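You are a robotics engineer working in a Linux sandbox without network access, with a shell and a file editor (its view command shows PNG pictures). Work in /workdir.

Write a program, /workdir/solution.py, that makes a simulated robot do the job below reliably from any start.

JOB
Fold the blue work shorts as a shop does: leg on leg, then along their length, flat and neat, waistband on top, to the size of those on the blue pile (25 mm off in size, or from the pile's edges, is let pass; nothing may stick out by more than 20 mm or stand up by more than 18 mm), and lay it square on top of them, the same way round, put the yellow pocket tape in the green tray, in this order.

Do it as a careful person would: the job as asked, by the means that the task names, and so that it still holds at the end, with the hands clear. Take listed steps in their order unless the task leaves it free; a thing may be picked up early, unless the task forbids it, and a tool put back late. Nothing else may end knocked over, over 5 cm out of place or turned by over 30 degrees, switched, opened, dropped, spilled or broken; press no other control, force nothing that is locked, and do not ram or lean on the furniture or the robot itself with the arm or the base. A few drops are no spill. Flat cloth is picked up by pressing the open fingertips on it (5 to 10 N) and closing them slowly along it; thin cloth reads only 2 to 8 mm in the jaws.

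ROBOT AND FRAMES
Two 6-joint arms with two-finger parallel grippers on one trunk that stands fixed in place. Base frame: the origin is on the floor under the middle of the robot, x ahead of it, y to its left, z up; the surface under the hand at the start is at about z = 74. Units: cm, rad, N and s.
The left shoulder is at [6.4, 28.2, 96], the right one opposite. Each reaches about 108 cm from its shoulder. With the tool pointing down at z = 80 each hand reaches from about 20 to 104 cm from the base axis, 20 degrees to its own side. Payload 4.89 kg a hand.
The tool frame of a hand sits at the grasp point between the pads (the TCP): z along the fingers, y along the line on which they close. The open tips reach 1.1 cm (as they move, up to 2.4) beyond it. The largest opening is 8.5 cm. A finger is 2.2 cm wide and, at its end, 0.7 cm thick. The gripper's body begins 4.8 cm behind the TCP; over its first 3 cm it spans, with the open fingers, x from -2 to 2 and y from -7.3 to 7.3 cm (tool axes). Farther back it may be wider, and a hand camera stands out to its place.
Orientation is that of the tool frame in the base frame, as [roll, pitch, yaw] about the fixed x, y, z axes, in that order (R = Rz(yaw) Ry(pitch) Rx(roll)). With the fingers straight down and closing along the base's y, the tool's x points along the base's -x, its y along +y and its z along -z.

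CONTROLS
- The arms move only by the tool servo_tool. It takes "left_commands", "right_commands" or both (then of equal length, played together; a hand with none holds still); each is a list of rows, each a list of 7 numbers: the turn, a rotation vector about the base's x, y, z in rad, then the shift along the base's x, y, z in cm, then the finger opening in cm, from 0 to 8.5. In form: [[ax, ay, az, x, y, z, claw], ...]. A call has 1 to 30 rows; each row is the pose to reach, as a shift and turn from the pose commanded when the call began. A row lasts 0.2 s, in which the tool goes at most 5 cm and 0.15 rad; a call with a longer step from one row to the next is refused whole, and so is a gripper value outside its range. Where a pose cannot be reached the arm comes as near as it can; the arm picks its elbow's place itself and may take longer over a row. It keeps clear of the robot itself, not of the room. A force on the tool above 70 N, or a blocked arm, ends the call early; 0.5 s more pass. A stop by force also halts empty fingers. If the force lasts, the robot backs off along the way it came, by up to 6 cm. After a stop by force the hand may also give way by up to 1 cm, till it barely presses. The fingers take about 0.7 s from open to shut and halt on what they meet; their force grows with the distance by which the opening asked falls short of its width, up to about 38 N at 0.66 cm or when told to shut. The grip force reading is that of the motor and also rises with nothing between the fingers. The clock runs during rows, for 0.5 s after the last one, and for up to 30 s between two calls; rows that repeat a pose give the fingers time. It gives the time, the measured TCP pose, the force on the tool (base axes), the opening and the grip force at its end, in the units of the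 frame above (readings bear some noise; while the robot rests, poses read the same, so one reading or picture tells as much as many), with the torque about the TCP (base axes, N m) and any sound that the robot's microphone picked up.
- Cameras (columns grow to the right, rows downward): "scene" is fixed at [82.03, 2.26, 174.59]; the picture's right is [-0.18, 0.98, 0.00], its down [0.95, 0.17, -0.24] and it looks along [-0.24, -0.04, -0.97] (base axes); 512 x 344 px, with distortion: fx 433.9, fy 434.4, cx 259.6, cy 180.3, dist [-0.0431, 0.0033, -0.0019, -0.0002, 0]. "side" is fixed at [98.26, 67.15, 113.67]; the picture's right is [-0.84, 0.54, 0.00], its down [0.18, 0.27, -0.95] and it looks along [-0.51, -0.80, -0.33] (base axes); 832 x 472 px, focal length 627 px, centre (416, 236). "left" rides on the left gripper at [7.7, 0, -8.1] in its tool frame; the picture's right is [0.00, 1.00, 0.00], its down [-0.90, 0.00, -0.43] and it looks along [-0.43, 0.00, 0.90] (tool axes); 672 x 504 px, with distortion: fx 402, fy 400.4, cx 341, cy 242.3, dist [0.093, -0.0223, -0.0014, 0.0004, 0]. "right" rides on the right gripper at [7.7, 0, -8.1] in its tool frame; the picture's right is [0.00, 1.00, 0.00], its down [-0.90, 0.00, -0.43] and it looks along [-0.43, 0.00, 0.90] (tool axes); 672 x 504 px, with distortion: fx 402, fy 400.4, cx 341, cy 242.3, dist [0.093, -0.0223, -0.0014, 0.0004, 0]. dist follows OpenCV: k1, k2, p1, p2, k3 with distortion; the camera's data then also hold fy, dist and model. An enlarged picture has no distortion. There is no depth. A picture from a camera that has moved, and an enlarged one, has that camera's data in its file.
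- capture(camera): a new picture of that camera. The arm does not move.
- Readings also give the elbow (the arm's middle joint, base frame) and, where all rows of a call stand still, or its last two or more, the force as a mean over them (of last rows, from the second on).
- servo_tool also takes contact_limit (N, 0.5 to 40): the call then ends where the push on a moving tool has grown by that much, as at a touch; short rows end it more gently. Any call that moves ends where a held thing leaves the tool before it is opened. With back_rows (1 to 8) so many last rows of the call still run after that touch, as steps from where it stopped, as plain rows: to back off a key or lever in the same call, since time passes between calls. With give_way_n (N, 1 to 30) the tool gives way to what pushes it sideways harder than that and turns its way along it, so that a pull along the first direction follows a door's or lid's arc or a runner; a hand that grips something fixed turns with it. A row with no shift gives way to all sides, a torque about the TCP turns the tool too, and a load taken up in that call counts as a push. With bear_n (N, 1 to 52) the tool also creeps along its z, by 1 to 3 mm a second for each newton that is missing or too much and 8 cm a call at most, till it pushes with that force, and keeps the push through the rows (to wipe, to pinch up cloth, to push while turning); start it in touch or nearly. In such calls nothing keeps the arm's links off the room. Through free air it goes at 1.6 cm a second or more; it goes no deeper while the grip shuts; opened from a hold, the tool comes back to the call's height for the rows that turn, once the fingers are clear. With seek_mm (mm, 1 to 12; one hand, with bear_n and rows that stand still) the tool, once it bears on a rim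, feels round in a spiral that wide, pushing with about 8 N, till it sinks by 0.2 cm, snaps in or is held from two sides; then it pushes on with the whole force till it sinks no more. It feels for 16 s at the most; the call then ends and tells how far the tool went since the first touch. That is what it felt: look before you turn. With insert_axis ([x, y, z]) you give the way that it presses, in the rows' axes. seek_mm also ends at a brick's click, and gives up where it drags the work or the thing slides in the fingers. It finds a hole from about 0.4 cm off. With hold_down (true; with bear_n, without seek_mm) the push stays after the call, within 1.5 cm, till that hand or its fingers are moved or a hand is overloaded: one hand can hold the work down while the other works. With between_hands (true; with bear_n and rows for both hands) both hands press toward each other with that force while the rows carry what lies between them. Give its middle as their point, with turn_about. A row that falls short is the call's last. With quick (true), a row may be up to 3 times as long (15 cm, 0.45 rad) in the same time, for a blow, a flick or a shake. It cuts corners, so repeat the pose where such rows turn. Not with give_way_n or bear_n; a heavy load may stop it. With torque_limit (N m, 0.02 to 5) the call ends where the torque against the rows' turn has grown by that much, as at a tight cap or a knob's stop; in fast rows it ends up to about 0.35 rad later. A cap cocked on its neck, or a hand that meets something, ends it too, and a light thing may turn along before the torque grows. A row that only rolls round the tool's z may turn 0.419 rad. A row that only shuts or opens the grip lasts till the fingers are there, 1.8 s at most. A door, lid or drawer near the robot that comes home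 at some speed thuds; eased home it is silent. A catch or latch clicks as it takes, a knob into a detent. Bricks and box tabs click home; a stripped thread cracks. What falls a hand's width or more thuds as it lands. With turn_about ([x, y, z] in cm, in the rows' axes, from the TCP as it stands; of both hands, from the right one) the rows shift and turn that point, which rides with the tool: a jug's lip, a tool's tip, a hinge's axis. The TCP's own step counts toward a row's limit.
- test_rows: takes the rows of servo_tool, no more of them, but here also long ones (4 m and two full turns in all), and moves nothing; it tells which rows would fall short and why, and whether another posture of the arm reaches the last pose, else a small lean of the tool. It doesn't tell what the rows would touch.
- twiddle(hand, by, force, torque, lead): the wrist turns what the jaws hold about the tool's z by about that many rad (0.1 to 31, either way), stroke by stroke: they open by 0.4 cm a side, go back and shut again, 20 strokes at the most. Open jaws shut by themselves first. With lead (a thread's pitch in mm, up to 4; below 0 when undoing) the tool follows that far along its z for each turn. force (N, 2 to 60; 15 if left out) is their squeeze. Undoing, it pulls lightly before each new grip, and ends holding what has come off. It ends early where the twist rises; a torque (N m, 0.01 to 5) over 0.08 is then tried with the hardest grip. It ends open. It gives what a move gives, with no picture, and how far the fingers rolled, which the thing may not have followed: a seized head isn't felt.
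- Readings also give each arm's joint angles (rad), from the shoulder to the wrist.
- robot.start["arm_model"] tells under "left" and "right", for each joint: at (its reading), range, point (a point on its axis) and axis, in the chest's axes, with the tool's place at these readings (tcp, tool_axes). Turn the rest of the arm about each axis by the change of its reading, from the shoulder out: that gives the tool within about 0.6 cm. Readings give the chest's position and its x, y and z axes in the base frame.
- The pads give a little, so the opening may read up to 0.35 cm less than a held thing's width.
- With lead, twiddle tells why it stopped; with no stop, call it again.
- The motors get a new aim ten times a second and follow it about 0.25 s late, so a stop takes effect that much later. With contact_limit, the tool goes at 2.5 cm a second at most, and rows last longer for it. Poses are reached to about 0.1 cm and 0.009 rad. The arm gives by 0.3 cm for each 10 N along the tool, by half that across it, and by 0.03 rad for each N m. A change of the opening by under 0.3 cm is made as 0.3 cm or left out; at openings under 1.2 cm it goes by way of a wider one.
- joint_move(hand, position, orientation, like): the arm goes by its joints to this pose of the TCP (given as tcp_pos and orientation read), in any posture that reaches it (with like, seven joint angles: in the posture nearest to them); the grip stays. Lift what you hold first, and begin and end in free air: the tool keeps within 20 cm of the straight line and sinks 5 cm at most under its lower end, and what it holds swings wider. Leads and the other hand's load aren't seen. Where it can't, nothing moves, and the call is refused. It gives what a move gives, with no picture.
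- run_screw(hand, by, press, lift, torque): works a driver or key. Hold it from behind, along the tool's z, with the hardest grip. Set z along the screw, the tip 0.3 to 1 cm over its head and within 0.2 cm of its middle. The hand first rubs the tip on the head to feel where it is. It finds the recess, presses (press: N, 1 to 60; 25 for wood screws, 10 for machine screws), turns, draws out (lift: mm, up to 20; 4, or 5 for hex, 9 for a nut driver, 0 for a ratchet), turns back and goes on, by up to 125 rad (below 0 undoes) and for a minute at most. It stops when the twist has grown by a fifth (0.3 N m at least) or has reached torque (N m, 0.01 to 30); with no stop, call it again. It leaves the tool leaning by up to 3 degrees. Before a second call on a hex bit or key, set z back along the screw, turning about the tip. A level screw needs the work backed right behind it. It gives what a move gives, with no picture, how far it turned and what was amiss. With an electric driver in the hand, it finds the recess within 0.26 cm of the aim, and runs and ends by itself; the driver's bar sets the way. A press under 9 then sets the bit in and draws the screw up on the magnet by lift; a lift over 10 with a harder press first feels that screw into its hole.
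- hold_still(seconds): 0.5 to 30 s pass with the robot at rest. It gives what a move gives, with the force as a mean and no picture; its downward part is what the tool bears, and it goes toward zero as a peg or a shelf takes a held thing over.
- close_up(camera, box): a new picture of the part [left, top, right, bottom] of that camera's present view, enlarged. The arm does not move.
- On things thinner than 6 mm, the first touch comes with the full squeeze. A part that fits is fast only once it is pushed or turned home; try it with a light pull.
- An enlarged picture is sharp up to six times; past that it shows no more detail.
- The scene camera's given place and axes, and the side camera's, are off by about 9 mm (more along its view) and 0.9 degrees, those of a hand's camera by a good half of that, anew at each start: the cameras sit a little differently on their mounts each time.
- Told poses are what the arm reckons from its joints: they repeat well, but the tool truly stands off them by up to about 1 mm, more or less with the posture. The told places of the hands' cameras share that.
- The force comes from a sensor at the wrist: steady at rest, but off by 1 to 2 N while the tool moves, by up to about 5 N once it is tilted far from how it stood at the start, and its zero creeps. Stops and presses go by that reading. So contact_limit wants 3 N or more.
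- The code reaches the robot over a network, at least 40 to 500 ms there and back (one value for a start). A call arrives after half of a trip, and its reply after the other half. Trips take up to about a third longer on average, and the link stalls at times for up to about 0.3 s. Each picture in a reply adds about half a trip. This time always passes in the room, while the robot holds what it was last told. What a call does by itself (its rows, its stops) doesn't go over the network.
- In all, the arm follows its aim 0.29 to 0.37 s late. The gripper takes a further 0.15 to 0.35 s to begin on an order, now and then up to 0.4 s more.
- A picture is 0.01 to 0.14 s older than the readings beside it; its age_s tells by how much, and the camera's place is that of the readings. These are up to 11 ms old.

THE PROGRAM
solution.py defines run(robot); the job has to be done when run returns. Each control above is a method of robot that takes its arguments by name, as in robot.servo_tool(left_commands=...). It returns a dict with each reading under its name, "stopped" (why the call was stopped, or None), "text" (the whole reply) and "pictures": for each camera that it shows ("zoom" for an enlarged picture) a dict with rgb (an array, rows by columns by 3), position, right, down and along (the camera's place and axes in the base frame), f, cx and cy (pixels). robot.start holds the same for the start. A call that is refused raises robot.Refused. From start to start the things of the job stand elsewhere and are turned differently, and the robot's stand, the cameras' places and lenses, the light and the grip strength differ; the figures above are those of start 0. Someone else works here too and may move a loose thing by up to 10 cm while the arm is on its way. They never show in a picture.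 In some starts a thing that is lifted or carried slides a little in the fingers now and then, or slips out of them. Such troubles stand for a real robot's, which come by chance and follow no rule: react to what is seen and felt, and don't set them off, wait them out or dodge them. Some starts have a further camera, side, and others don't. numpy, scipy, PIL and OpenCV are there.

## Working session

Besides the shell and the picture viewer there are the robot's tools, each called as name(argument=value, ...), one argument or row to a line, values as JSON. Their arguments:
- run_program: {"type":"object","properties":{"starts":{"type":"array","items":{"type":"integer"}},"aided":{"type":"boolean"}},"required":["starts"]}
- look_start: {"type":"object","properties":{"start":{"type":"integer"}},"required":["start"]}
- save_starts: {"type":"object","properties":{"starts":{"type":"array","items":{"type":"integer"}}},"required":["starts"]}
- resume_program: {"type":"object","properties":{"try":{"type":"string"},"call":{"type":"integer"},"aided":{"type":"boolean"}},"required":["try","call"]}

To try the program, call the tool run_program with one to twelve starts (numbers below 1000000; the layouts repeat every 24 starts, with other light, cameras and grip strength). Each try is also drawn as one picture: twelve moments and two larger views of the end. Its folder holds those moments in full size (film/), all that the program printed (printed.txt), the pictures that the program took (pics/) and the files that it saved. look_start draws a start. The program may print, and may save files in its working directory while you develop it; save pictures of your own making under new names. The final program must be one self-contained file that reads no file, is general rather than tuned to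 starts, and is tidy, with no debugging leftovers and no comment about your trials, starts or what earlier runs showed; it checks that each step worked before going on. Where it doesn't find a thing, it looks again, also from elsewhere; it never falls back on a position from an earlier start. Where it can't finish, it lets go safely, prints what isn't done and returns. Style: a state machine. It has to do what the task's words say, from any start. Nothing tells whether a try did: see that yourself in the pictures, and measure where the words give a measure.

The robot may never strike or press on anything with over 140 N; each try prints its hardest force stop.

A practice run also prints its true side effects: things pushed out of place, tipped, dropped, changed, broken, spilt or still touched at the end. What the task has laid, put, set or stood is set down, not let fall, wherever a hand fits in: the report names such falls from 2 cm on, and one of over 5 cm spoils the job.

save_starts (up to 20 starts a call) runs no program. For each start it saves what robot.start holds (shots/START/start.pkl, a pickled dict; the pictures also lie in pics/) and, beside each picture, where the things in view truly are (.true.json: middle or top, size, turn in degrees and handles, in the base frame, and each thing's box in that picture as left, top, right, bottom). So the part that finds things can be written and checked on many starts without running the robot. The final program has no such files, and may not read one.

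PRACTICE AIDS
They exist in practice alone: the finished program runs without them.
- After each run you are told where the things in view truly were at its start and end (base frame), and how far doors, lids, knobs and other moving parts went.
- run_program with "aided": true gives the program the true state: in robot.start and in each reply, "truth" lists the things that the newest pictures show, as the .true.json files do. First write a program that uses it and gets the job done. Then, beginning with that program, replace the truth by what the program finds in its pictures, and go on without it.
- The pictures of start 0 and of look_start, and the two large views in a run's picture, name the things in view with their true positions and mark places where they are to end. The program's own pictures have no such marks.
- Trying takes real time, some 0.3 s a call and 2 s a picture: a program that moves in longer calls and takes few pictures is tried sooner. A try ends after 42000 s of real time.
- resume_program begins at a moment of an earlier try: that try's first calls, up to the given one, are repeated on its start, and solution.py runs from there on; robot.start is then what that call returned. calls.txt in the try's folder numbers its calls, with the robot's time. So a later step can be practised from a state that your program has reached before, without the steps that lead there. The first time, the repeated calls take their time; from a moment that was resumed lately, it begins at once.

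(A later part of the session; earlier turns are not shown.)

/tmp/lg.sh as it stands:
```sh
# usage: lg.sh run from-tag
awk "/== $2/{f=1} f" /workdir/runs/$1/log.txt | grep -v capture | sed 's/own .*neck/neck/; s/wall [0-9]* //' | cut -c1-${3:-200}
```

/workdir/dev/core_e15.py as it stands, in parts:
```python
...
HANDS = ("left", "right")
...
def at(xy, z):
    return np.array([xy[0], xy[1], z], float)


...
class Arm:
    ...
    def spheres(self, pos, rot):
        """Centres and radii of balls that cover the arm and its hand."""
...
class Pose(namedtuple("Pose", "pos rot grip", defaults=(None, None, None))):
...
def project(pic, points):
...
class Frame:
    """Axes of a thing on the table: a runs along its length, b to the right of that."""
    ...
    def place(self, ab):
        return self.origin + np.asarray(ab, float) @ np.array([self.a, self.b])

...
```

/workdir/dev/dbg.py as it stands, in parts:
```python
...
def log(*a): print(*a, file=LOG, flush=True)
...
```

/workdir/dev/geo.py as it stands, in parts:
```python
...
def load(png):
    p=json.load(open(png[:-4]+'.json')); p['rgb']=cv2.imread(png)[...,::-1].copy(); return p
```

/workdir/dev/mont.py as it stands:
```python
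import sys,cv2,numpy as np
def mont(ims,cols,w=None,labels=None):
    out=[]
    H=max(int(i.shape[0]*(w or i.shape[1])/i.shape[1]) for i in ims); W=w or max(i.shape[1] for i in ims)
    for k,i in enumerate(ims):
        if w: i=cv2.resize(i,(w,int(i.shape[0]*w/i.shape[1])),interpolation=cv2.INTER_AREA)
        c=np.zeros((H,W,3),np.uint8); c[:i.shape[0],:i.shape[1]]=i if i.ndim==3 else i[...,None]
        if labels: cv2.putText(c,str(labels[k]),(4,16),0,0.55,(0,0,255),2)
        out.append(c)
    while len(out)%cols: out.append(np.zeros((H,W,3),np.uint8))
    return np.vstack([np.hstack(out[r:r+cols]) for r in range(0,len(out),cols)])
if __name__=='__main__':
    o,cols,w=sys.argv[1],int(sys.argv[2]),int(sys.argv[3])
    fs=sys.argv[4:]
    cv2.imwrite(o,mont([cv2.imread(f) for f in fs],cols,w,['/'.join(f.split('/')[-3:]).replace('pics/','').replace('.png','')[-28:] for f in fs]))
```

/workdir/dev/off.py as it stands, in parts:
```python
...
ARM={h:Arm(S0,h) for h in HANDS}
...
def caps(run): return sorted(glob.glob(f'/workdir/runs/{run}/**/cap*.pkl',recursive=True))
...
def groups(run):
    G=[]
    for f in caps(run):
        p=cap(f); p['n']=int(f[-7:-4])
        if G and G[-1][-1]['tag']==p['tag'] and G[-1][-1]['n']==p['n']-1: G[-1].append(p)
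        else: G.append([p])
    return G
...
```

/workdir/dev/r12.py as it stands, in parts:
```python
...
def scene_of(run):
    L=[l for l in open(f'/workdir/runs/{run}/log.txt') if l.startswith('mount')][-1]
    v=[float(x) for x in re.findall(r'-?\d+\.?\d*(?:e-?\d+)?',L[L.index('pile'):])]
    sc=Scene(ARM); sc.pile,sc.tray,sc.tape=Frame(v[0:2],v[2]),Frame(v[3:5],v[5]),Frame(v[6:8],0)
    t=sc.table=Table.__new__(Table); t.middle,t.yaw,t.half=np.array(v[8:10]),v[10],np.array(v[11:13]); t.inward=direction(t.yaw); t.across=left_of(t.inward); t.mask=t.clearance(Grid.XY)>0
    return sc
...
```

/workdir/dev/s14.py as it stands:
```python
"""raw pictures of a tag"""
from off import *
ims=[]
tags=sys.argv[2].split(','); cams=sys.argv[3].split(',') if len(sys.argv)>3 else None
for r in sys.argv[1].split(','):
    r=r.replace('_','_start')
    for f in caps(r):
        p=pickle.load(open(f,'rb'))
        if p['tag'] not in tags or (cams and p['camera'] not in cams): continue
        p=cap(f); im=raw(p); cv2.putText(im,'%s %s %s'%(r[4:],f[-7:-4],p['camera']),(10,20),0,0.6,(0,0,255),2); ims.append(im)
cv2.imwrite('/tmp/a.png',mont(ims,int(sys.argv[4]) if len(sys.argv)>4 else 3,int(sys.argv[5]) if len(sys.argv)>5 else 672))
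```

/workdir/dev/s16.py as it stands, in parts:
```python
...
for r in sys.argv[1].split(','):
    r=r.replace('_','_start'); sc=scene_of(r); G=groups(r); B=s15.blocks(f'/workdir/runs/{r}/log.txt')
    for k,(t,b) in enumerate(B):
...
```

View /tmp/a.png

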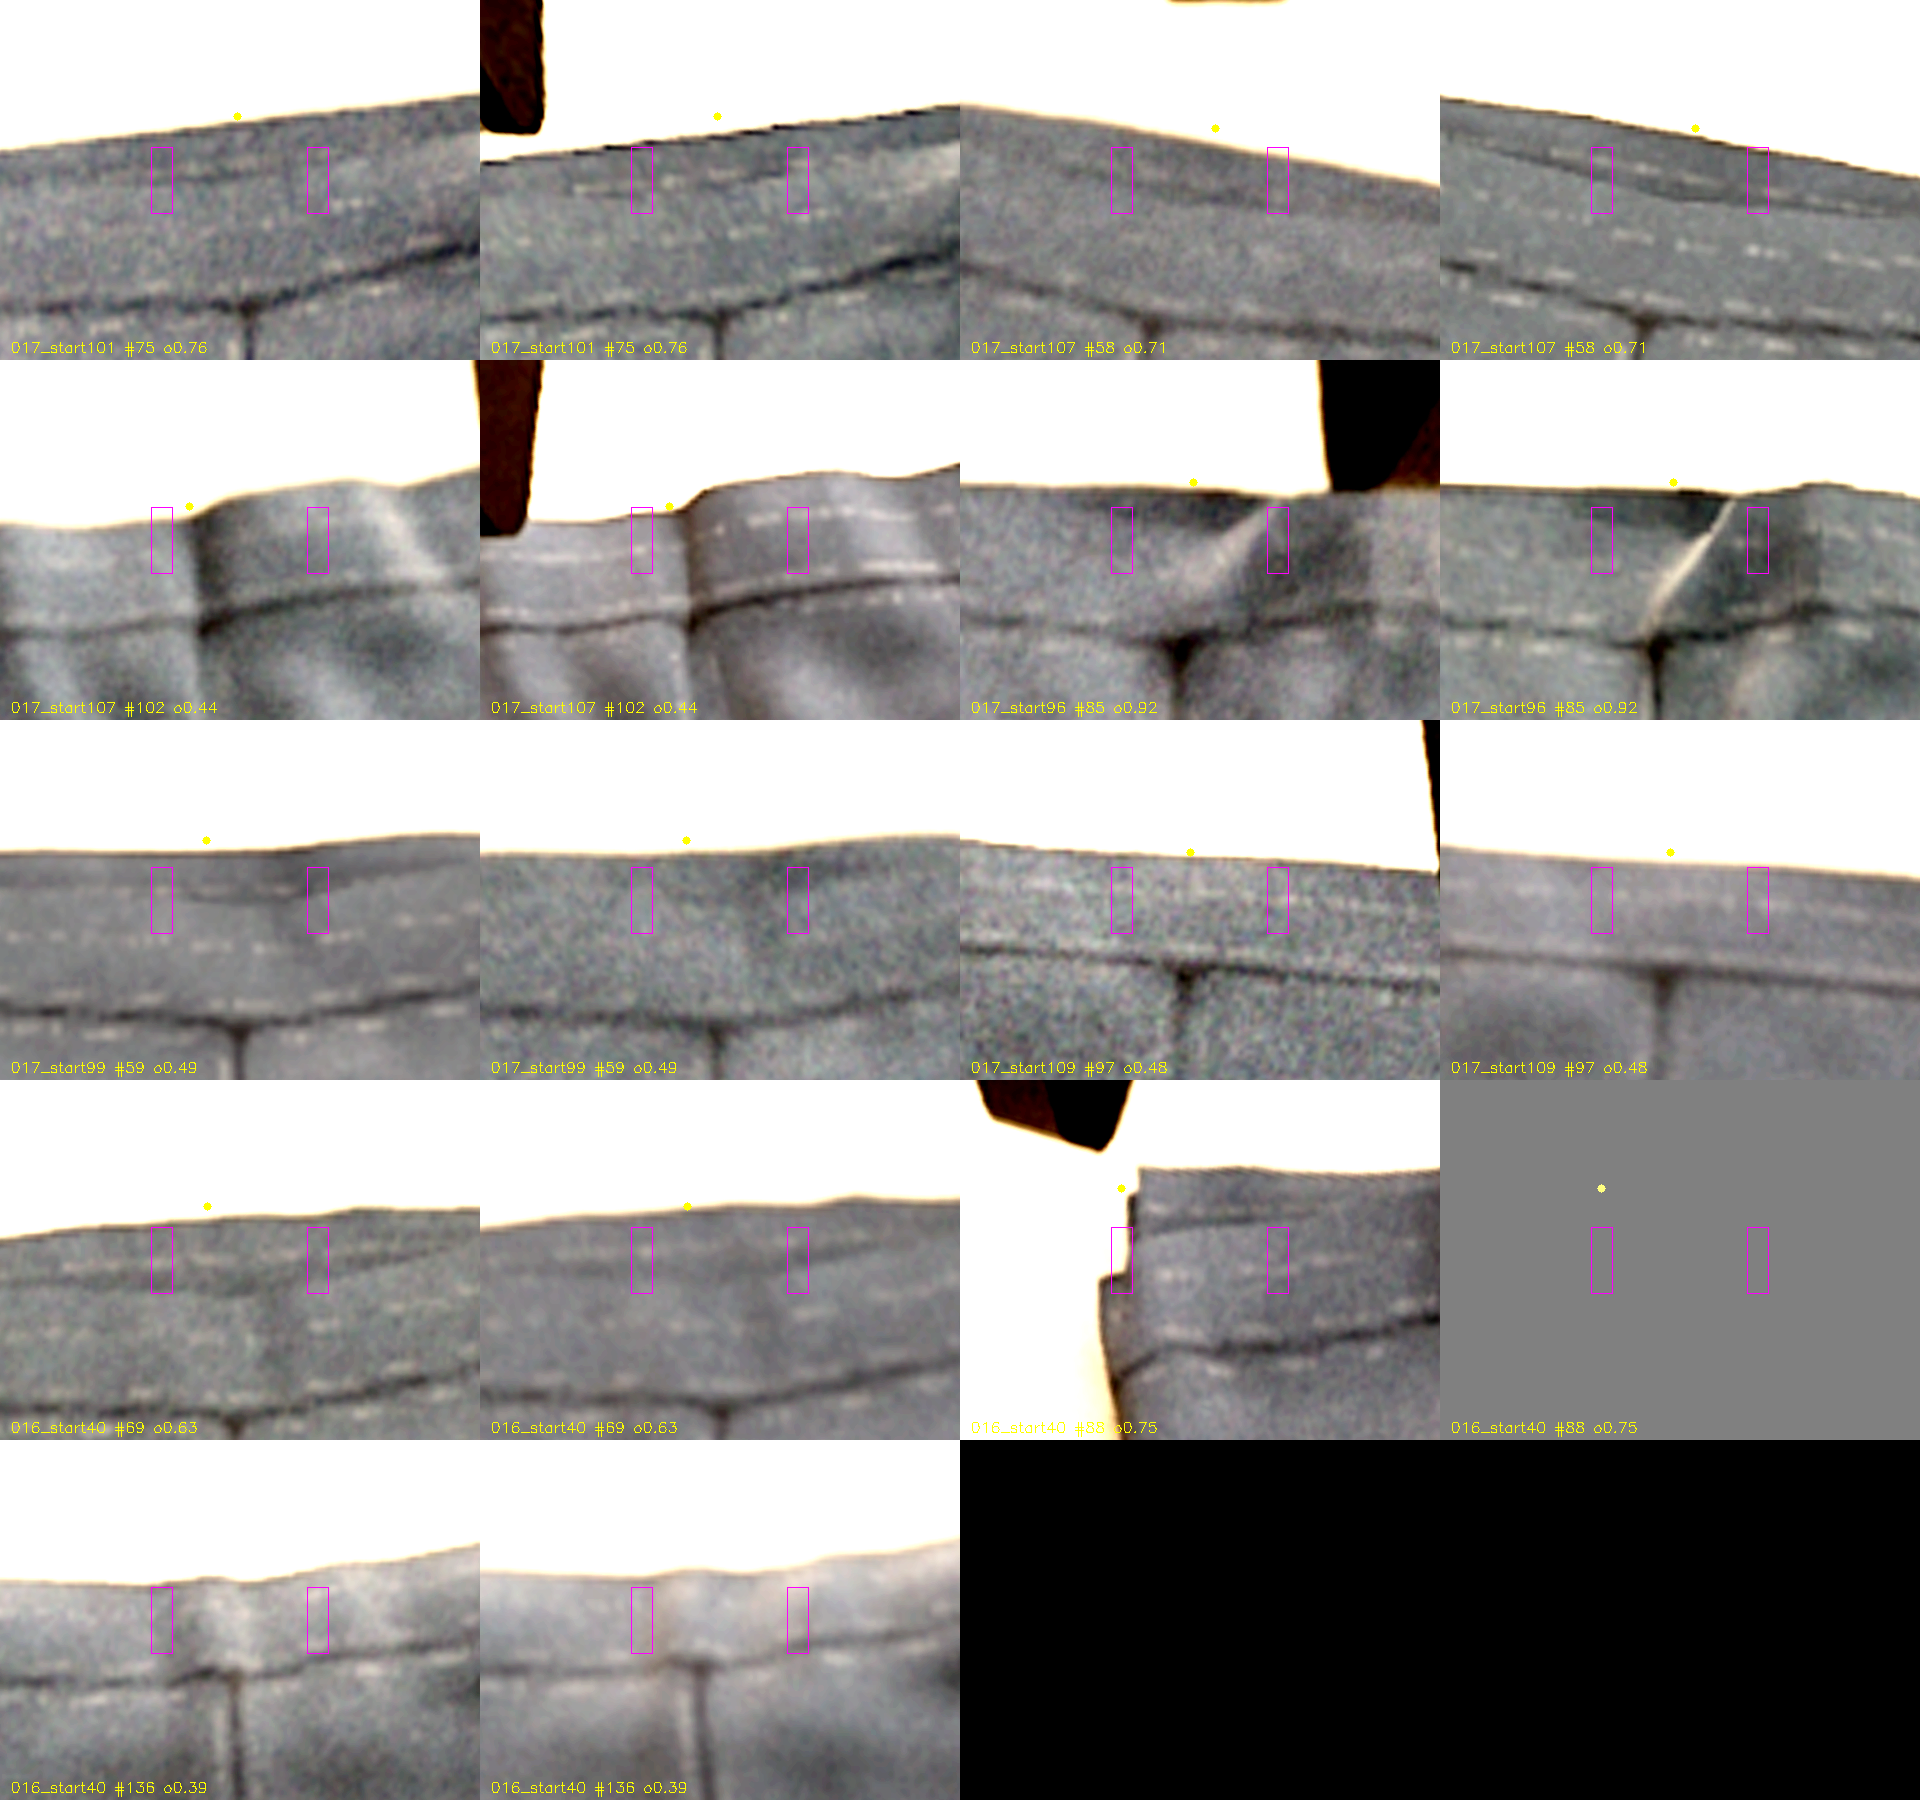

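```bash
cd /workdir/dev; python3 - <<'EOF'
from off import *
for r in ('017_start101','017_start96','017_start99'):
  for f in caps(r):
    p=pickle.load(open(f,'rb'))
    if p['tag']=='trouble' and p['camera']=='scene':
        s=p['state']; P={}
        for h in HANDS:
            pos=np.array(s[h+'_tcp_pos']); R=Rotation.from_euler('xyz',s[h+'_orientation']).as_matrix(); P[h]=Pose(pos,R)
            print(r,f[-7:-4],h,pos,'x',np.round(R[:,0],2).tolist(),'y',np.round(R[:,1],2).tolist(),'z',np.round(R[:,2],2).tolist(),'tilt %.0f'%np.degrees(np.arccos(-R[2,2])),'low', [round((pos+R@q)[2]-74,1) for q in ([2,7.3,-4.8],[2,-7.3,-4.8],[-2,7.3,-4.8],[-2,-7.3,-4.8],[10,2,-8.1],[10,-2,-8.1])])
        a,b=(ARM[h].spheres(*P[h][:2]) for h in HANDS); print('gap',(np.linalg.norm(a[:,None,:3]-b[:,:3],axis=2)-a[:,None,3]-b[:,3]).min())
EOF
sh /tmp/lg.sh 017_start104 CALIBRATE 300 | head -24; grep -h -B1 '^     !' ../runs/017_start{96,99,101,107,109}/log.txt | cut -c1-230; python3 s14.py 017_101 trouble side,scene 2 832
```

```text
017_start101 084 left [101.2  23.7  77.2] x [-0.86, 0.22, -0.46] y [0.47, 0.67, -0.57] z [0.18, -0.71, -0.68] tilt 47 low [np.float64(1.3), np.float64(9.7), np.float64(3.1), np.float64(11.5), np.float64(3.0), np.float64(5.3)]
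017_start101 084 right [76.2 22.7 77.7] x [-0.49, 0.15, -0.86] y [0.34, 0.94, -0.04] z [0.8, -0.31, -0.51] tilt 59 low [np.float64(4.2), np.float64(4.7), np.float64(7.6), np.float64(8.1), np.float64(-0.8), np.float64(-0.7)]
gap -1.1646846926570706
017_start96 096 left [96.1 35.9 85. ] x [-1.0, -0.09, -0.0] y [-0.06, 0.7, -0.71] z [0.06, -0.71, -0.7] tilt 45 low [np.float64(9.2), np.float64(19.5), np.float64(9.2), np.float64(19.5), np.float64(15.3), np.float64(18.1)]
017_start96 096 right [70.2 24.2 81.7] x [-0.76, 0.1, -0.64] y [0.26, 0.95, -0.16] z [0.6, -0.29, -0.75] tilt 42 low [np.float64(8.8), np.float64(11.1), np.float64(11.3), np.float64(13.7), np.float64(7.0), np.float64(7.6)]
gap -0.2271307939210132
017_start99 070 left [92.  34.2 85.1] x [-1.0, -0.09, 0.0] y [-0.07, 0.7, -0.71] z [0.07, -0.71, -0.71] tilt 45 low [np.float64(9.3), np.float64(19.7), np.float64(9.3), np.float64(19.7), np.float64(15.4), np.float64(18.3)]
017_start99 070 right [64.4 24.9 84. ] x [-0.84, 0.03, -0.54] y [0.22, 0.93, -0.29] z [0.49, -0.36, -0.79] tilt 38 low [np.float64(10.6), np.float64(14.9), np.float64(12.8), np.float64(17.0), np.float64(10.5), np.float64(11.7)]
gap -0.13228192641480696
== CALIBRATE
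  #7 rows 6 t 9.8  L [ 83.9  29.3 112.8] F[-0.1  0.4  0.3] o8.52 R [ 43.1 -10.7 113.6] F[-0.5  0.5 -1.1] o8.52
       neck [92.8, -2.5, 76.4] top 82.0 open 0.21
  #10 rows 8 t 12.3  L [ 86.5  31.9 106.7] F[-0.3 -0.4  0.3] o8.52 R [ 44.2 -13.5 106. ] F[-0.7  0.3 -1.1] o8.52
     ! left hand out of reach, approached as far as the arm can: row 3 (row 3: joint 3 at its end (1 is at the shoulder); short by 1.4 cm and 0.14 rad)
       neck [92.8, -2.5, 76.4] top 82.0 open 0.21
TROUBLE Trouble('an arm fell short')
== trouble
== CALIBRATE
  #13 rows 4 t 14.8  L [ 83.9  29.3 112.9] F[1.3 0.3 0.7] o8.52 R [ 43.1 -10.7 113.7] F[-0.6  0.6 -1.4] o8.52
       neck [92.8, -2.5, 76.4] top 82.0 open 0.21
  #16 rows 8 t 17.2  L [ 86.5  31.9 106.6] F[-0.2 -0.2 -0.4] o8.52 R [ 44.2 -13.5 106. ] F[-0.6  0.  -0.7] o8.52
     ! left hand out of reach, approached as far as the arm can: row 3 (row 3: joint 3 at its end (1 is at the shoulder); short by 1.4 cm and 0.14 rad)
       neck [92.8, -2.5, 76.4] top 82.0 open 0.21
TROUBLE Trouble('an arm fell short')
== trouble
== CALIBRATE
  #19 rows 4 t 19.7  L [ 83.9  29.2 112.9] F[0.8 0.  0.4] o8.52 R [ 43.2 -10.7 113.7] F[-0.9  0.7 -1.2] o8.52
       neck [92.8, -2.5, 76.4] top 82.0 open 0.21
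  #22 rows 8 t 22.2  L [ 86.5  31.9 106.7] F[ 0.2 -0.5  0.2] o8.52 R [ 44.1 -13.5 106. ] F[-0.3  0.5 -1. ] o8.52
     ! left hand out of reach, approached as far as the arm can: row 3 (row 3: joint 3 at its end (1 is at the shoulder); short by 1.4 cm and 0.14 rad)
       neck [92.8, -2.5, 76.4] top 82.0 open 0.21
TROUBLE Trouble('an arm fell short')
== trouble
  #94 rows 10 wall 2894 t 229.4  L [96.  31.3 78.9] F[0.3 0.2 1.1] o2.64 R [70.3 26.7 78. ] F[ 1.1 -0.7 -4.6] o2.60
     ! right hand out of reach, approached as far as the arm can: row 6 (row 6: the arm would meet the other arm; short by 1.6 cm and 0.0 rad)
--
  #95 rows 10 wall 2914 t 230.7  L [96.1 35.9 85. ] F[-0.1  0.9  1.1] o2.64 R [70.2 24.2 81.7] F[ 0.3  0.2 -3.2] o2.60
     ! right hand out of reach, approached as far as the arm can: row 2 (row 2: the arm would meet the other arm; short by 3.7 cm and 0.0 rad)
--
  #69 rows 10 wall 1989 t 156.3  L [92.  34.2 85.1] F[-1.  -2.5  3.3] o2.55 R [64.4 24.9 84. ] F[-0.4 -0.4 -1.3] o2.55
     ! right hand out of reach, approached as far as the arm can: row 1 (row 1: the arm would meet the other arm; short by 2.5 cm and 0.0 rad)
--
  #126 rows 9 wall 4379 t 306.5  L [ 51.  -31.2  80.6] F[-0.5  0.3 -0.1] o2.58 R [ 51.5 -53.8  81.6] F[-0.6 -0.6 -2.5] o2.58
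     ! left hand out of reach, approached as far as the arm can: row 6 (row 6: the arm would meet the other arm; short by 1.6 cm and 0.0 rad)
--
  #127 rows 7 wall 4454 t 307.7  L [ 51.  -30.9  81. ] F[-1.   0.6 -0.7] o2.58 R [ 51.5 -57.3  84.8] F[-0.4  0.1 -3.1] o2.58
     ! left hand out of reach, approached as far as the arm can: row 1 (row 1: the arm would meet the other arm; short by 4.7 cm and 0.0 rad)
```

View /tmp/a.png

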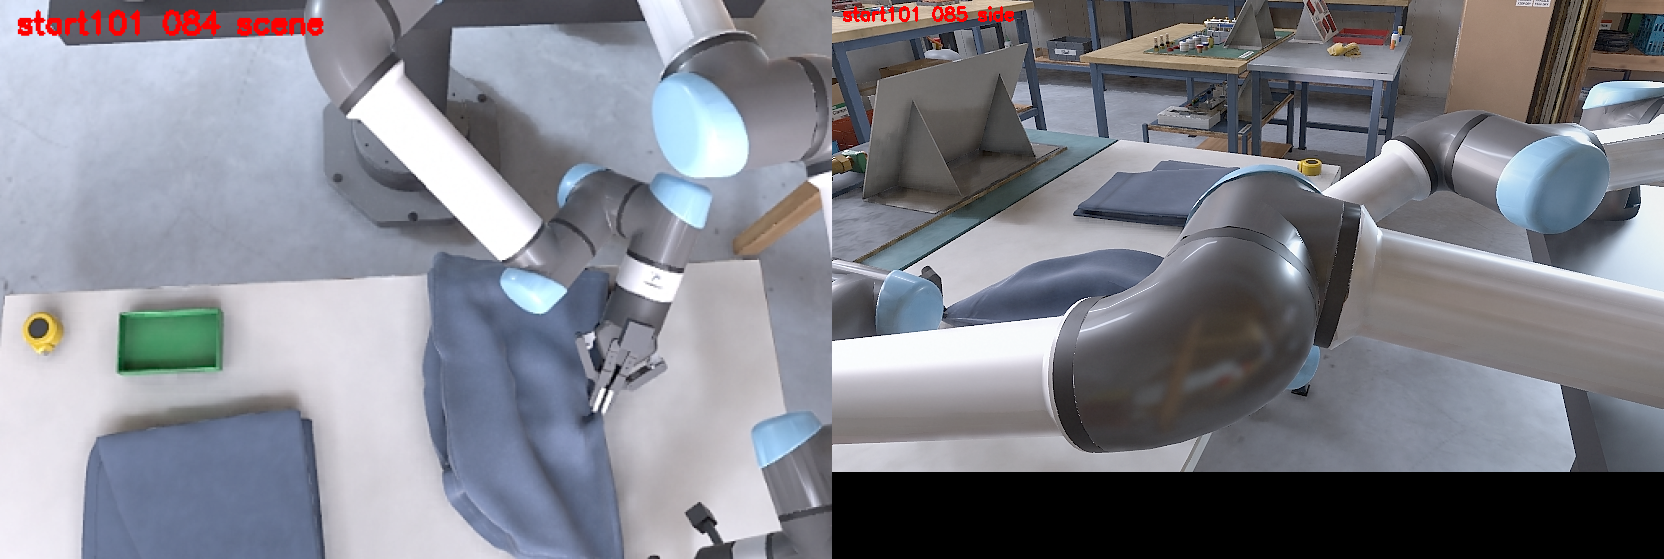

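```bash
cd /workdir/dev; cat > s17.py <<'EOF'
"""low views of the stack with height marks: lines at z=80.6 (b=0 red, 18 green, 27 blue)"""
from r12 import *
ims=[]
for r in sys.argv[1].split(','):
    r=r.replace('_','_start')
    L=[l for l in open(f'/workdir/runs/{r}/log.txt') if l.startswith(('covers','lacks'))][-1]; v=[float(x) for x in re.findall(r'-?\d+\.?\d*(?:e-?\d+)?',L[L.index('pile'):])]; P=Frame(v[:2],v[2])
    for g in groups(r):
        if g[0]['tag']!='low' or g[0]['camera'] not in HANDS: continue
        p=g[0]; k=4
        c,_=project(p,at(P.place((13,12)),78)); x0,y0=int(c[0])-165,int(c[1])-75
        im=cv2.resize(p['rgb'][max(y0,0):y0+130,max(x0,0):x0+330],None,fx=k,fy=k,interpolation=cv2.INTER_CUBIC)
        im=np.ascontiguousarray((255*(1-np.exp(-2.5*im/255.))/(1-np.exp(-2.5))).astype(np.uint8)[...,::-1])
        for b,col in ((1,(0,0,255)),(18,(0,255,0)),(27,(255,0,0))):
            for a in range(0,28 if b<20 else 20,3):
                q,_=project(p,at(P.place((a,b)),80.6)); cv2.circle(im,(int((q[0]-max(x0,0)+.5)*k),int((q[1]-max(y0,0)+.5)*k)),3,col,-1)
        if np.array(p['down'])[2]>0.3: im=np.ascontiguousarray(im[::-1,::-1])
        cv2.putText(im,'%s #%d'%(r,p['n']),(10,20),0,0.7,(0,0,255),2); ims.append(im)
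cv2.imwrite('/tmp/a.png',mont(ims,2,990))
EOF
python3 s17.py 017_96,017_99,017_107,017_109
```

```text
(no output)
```

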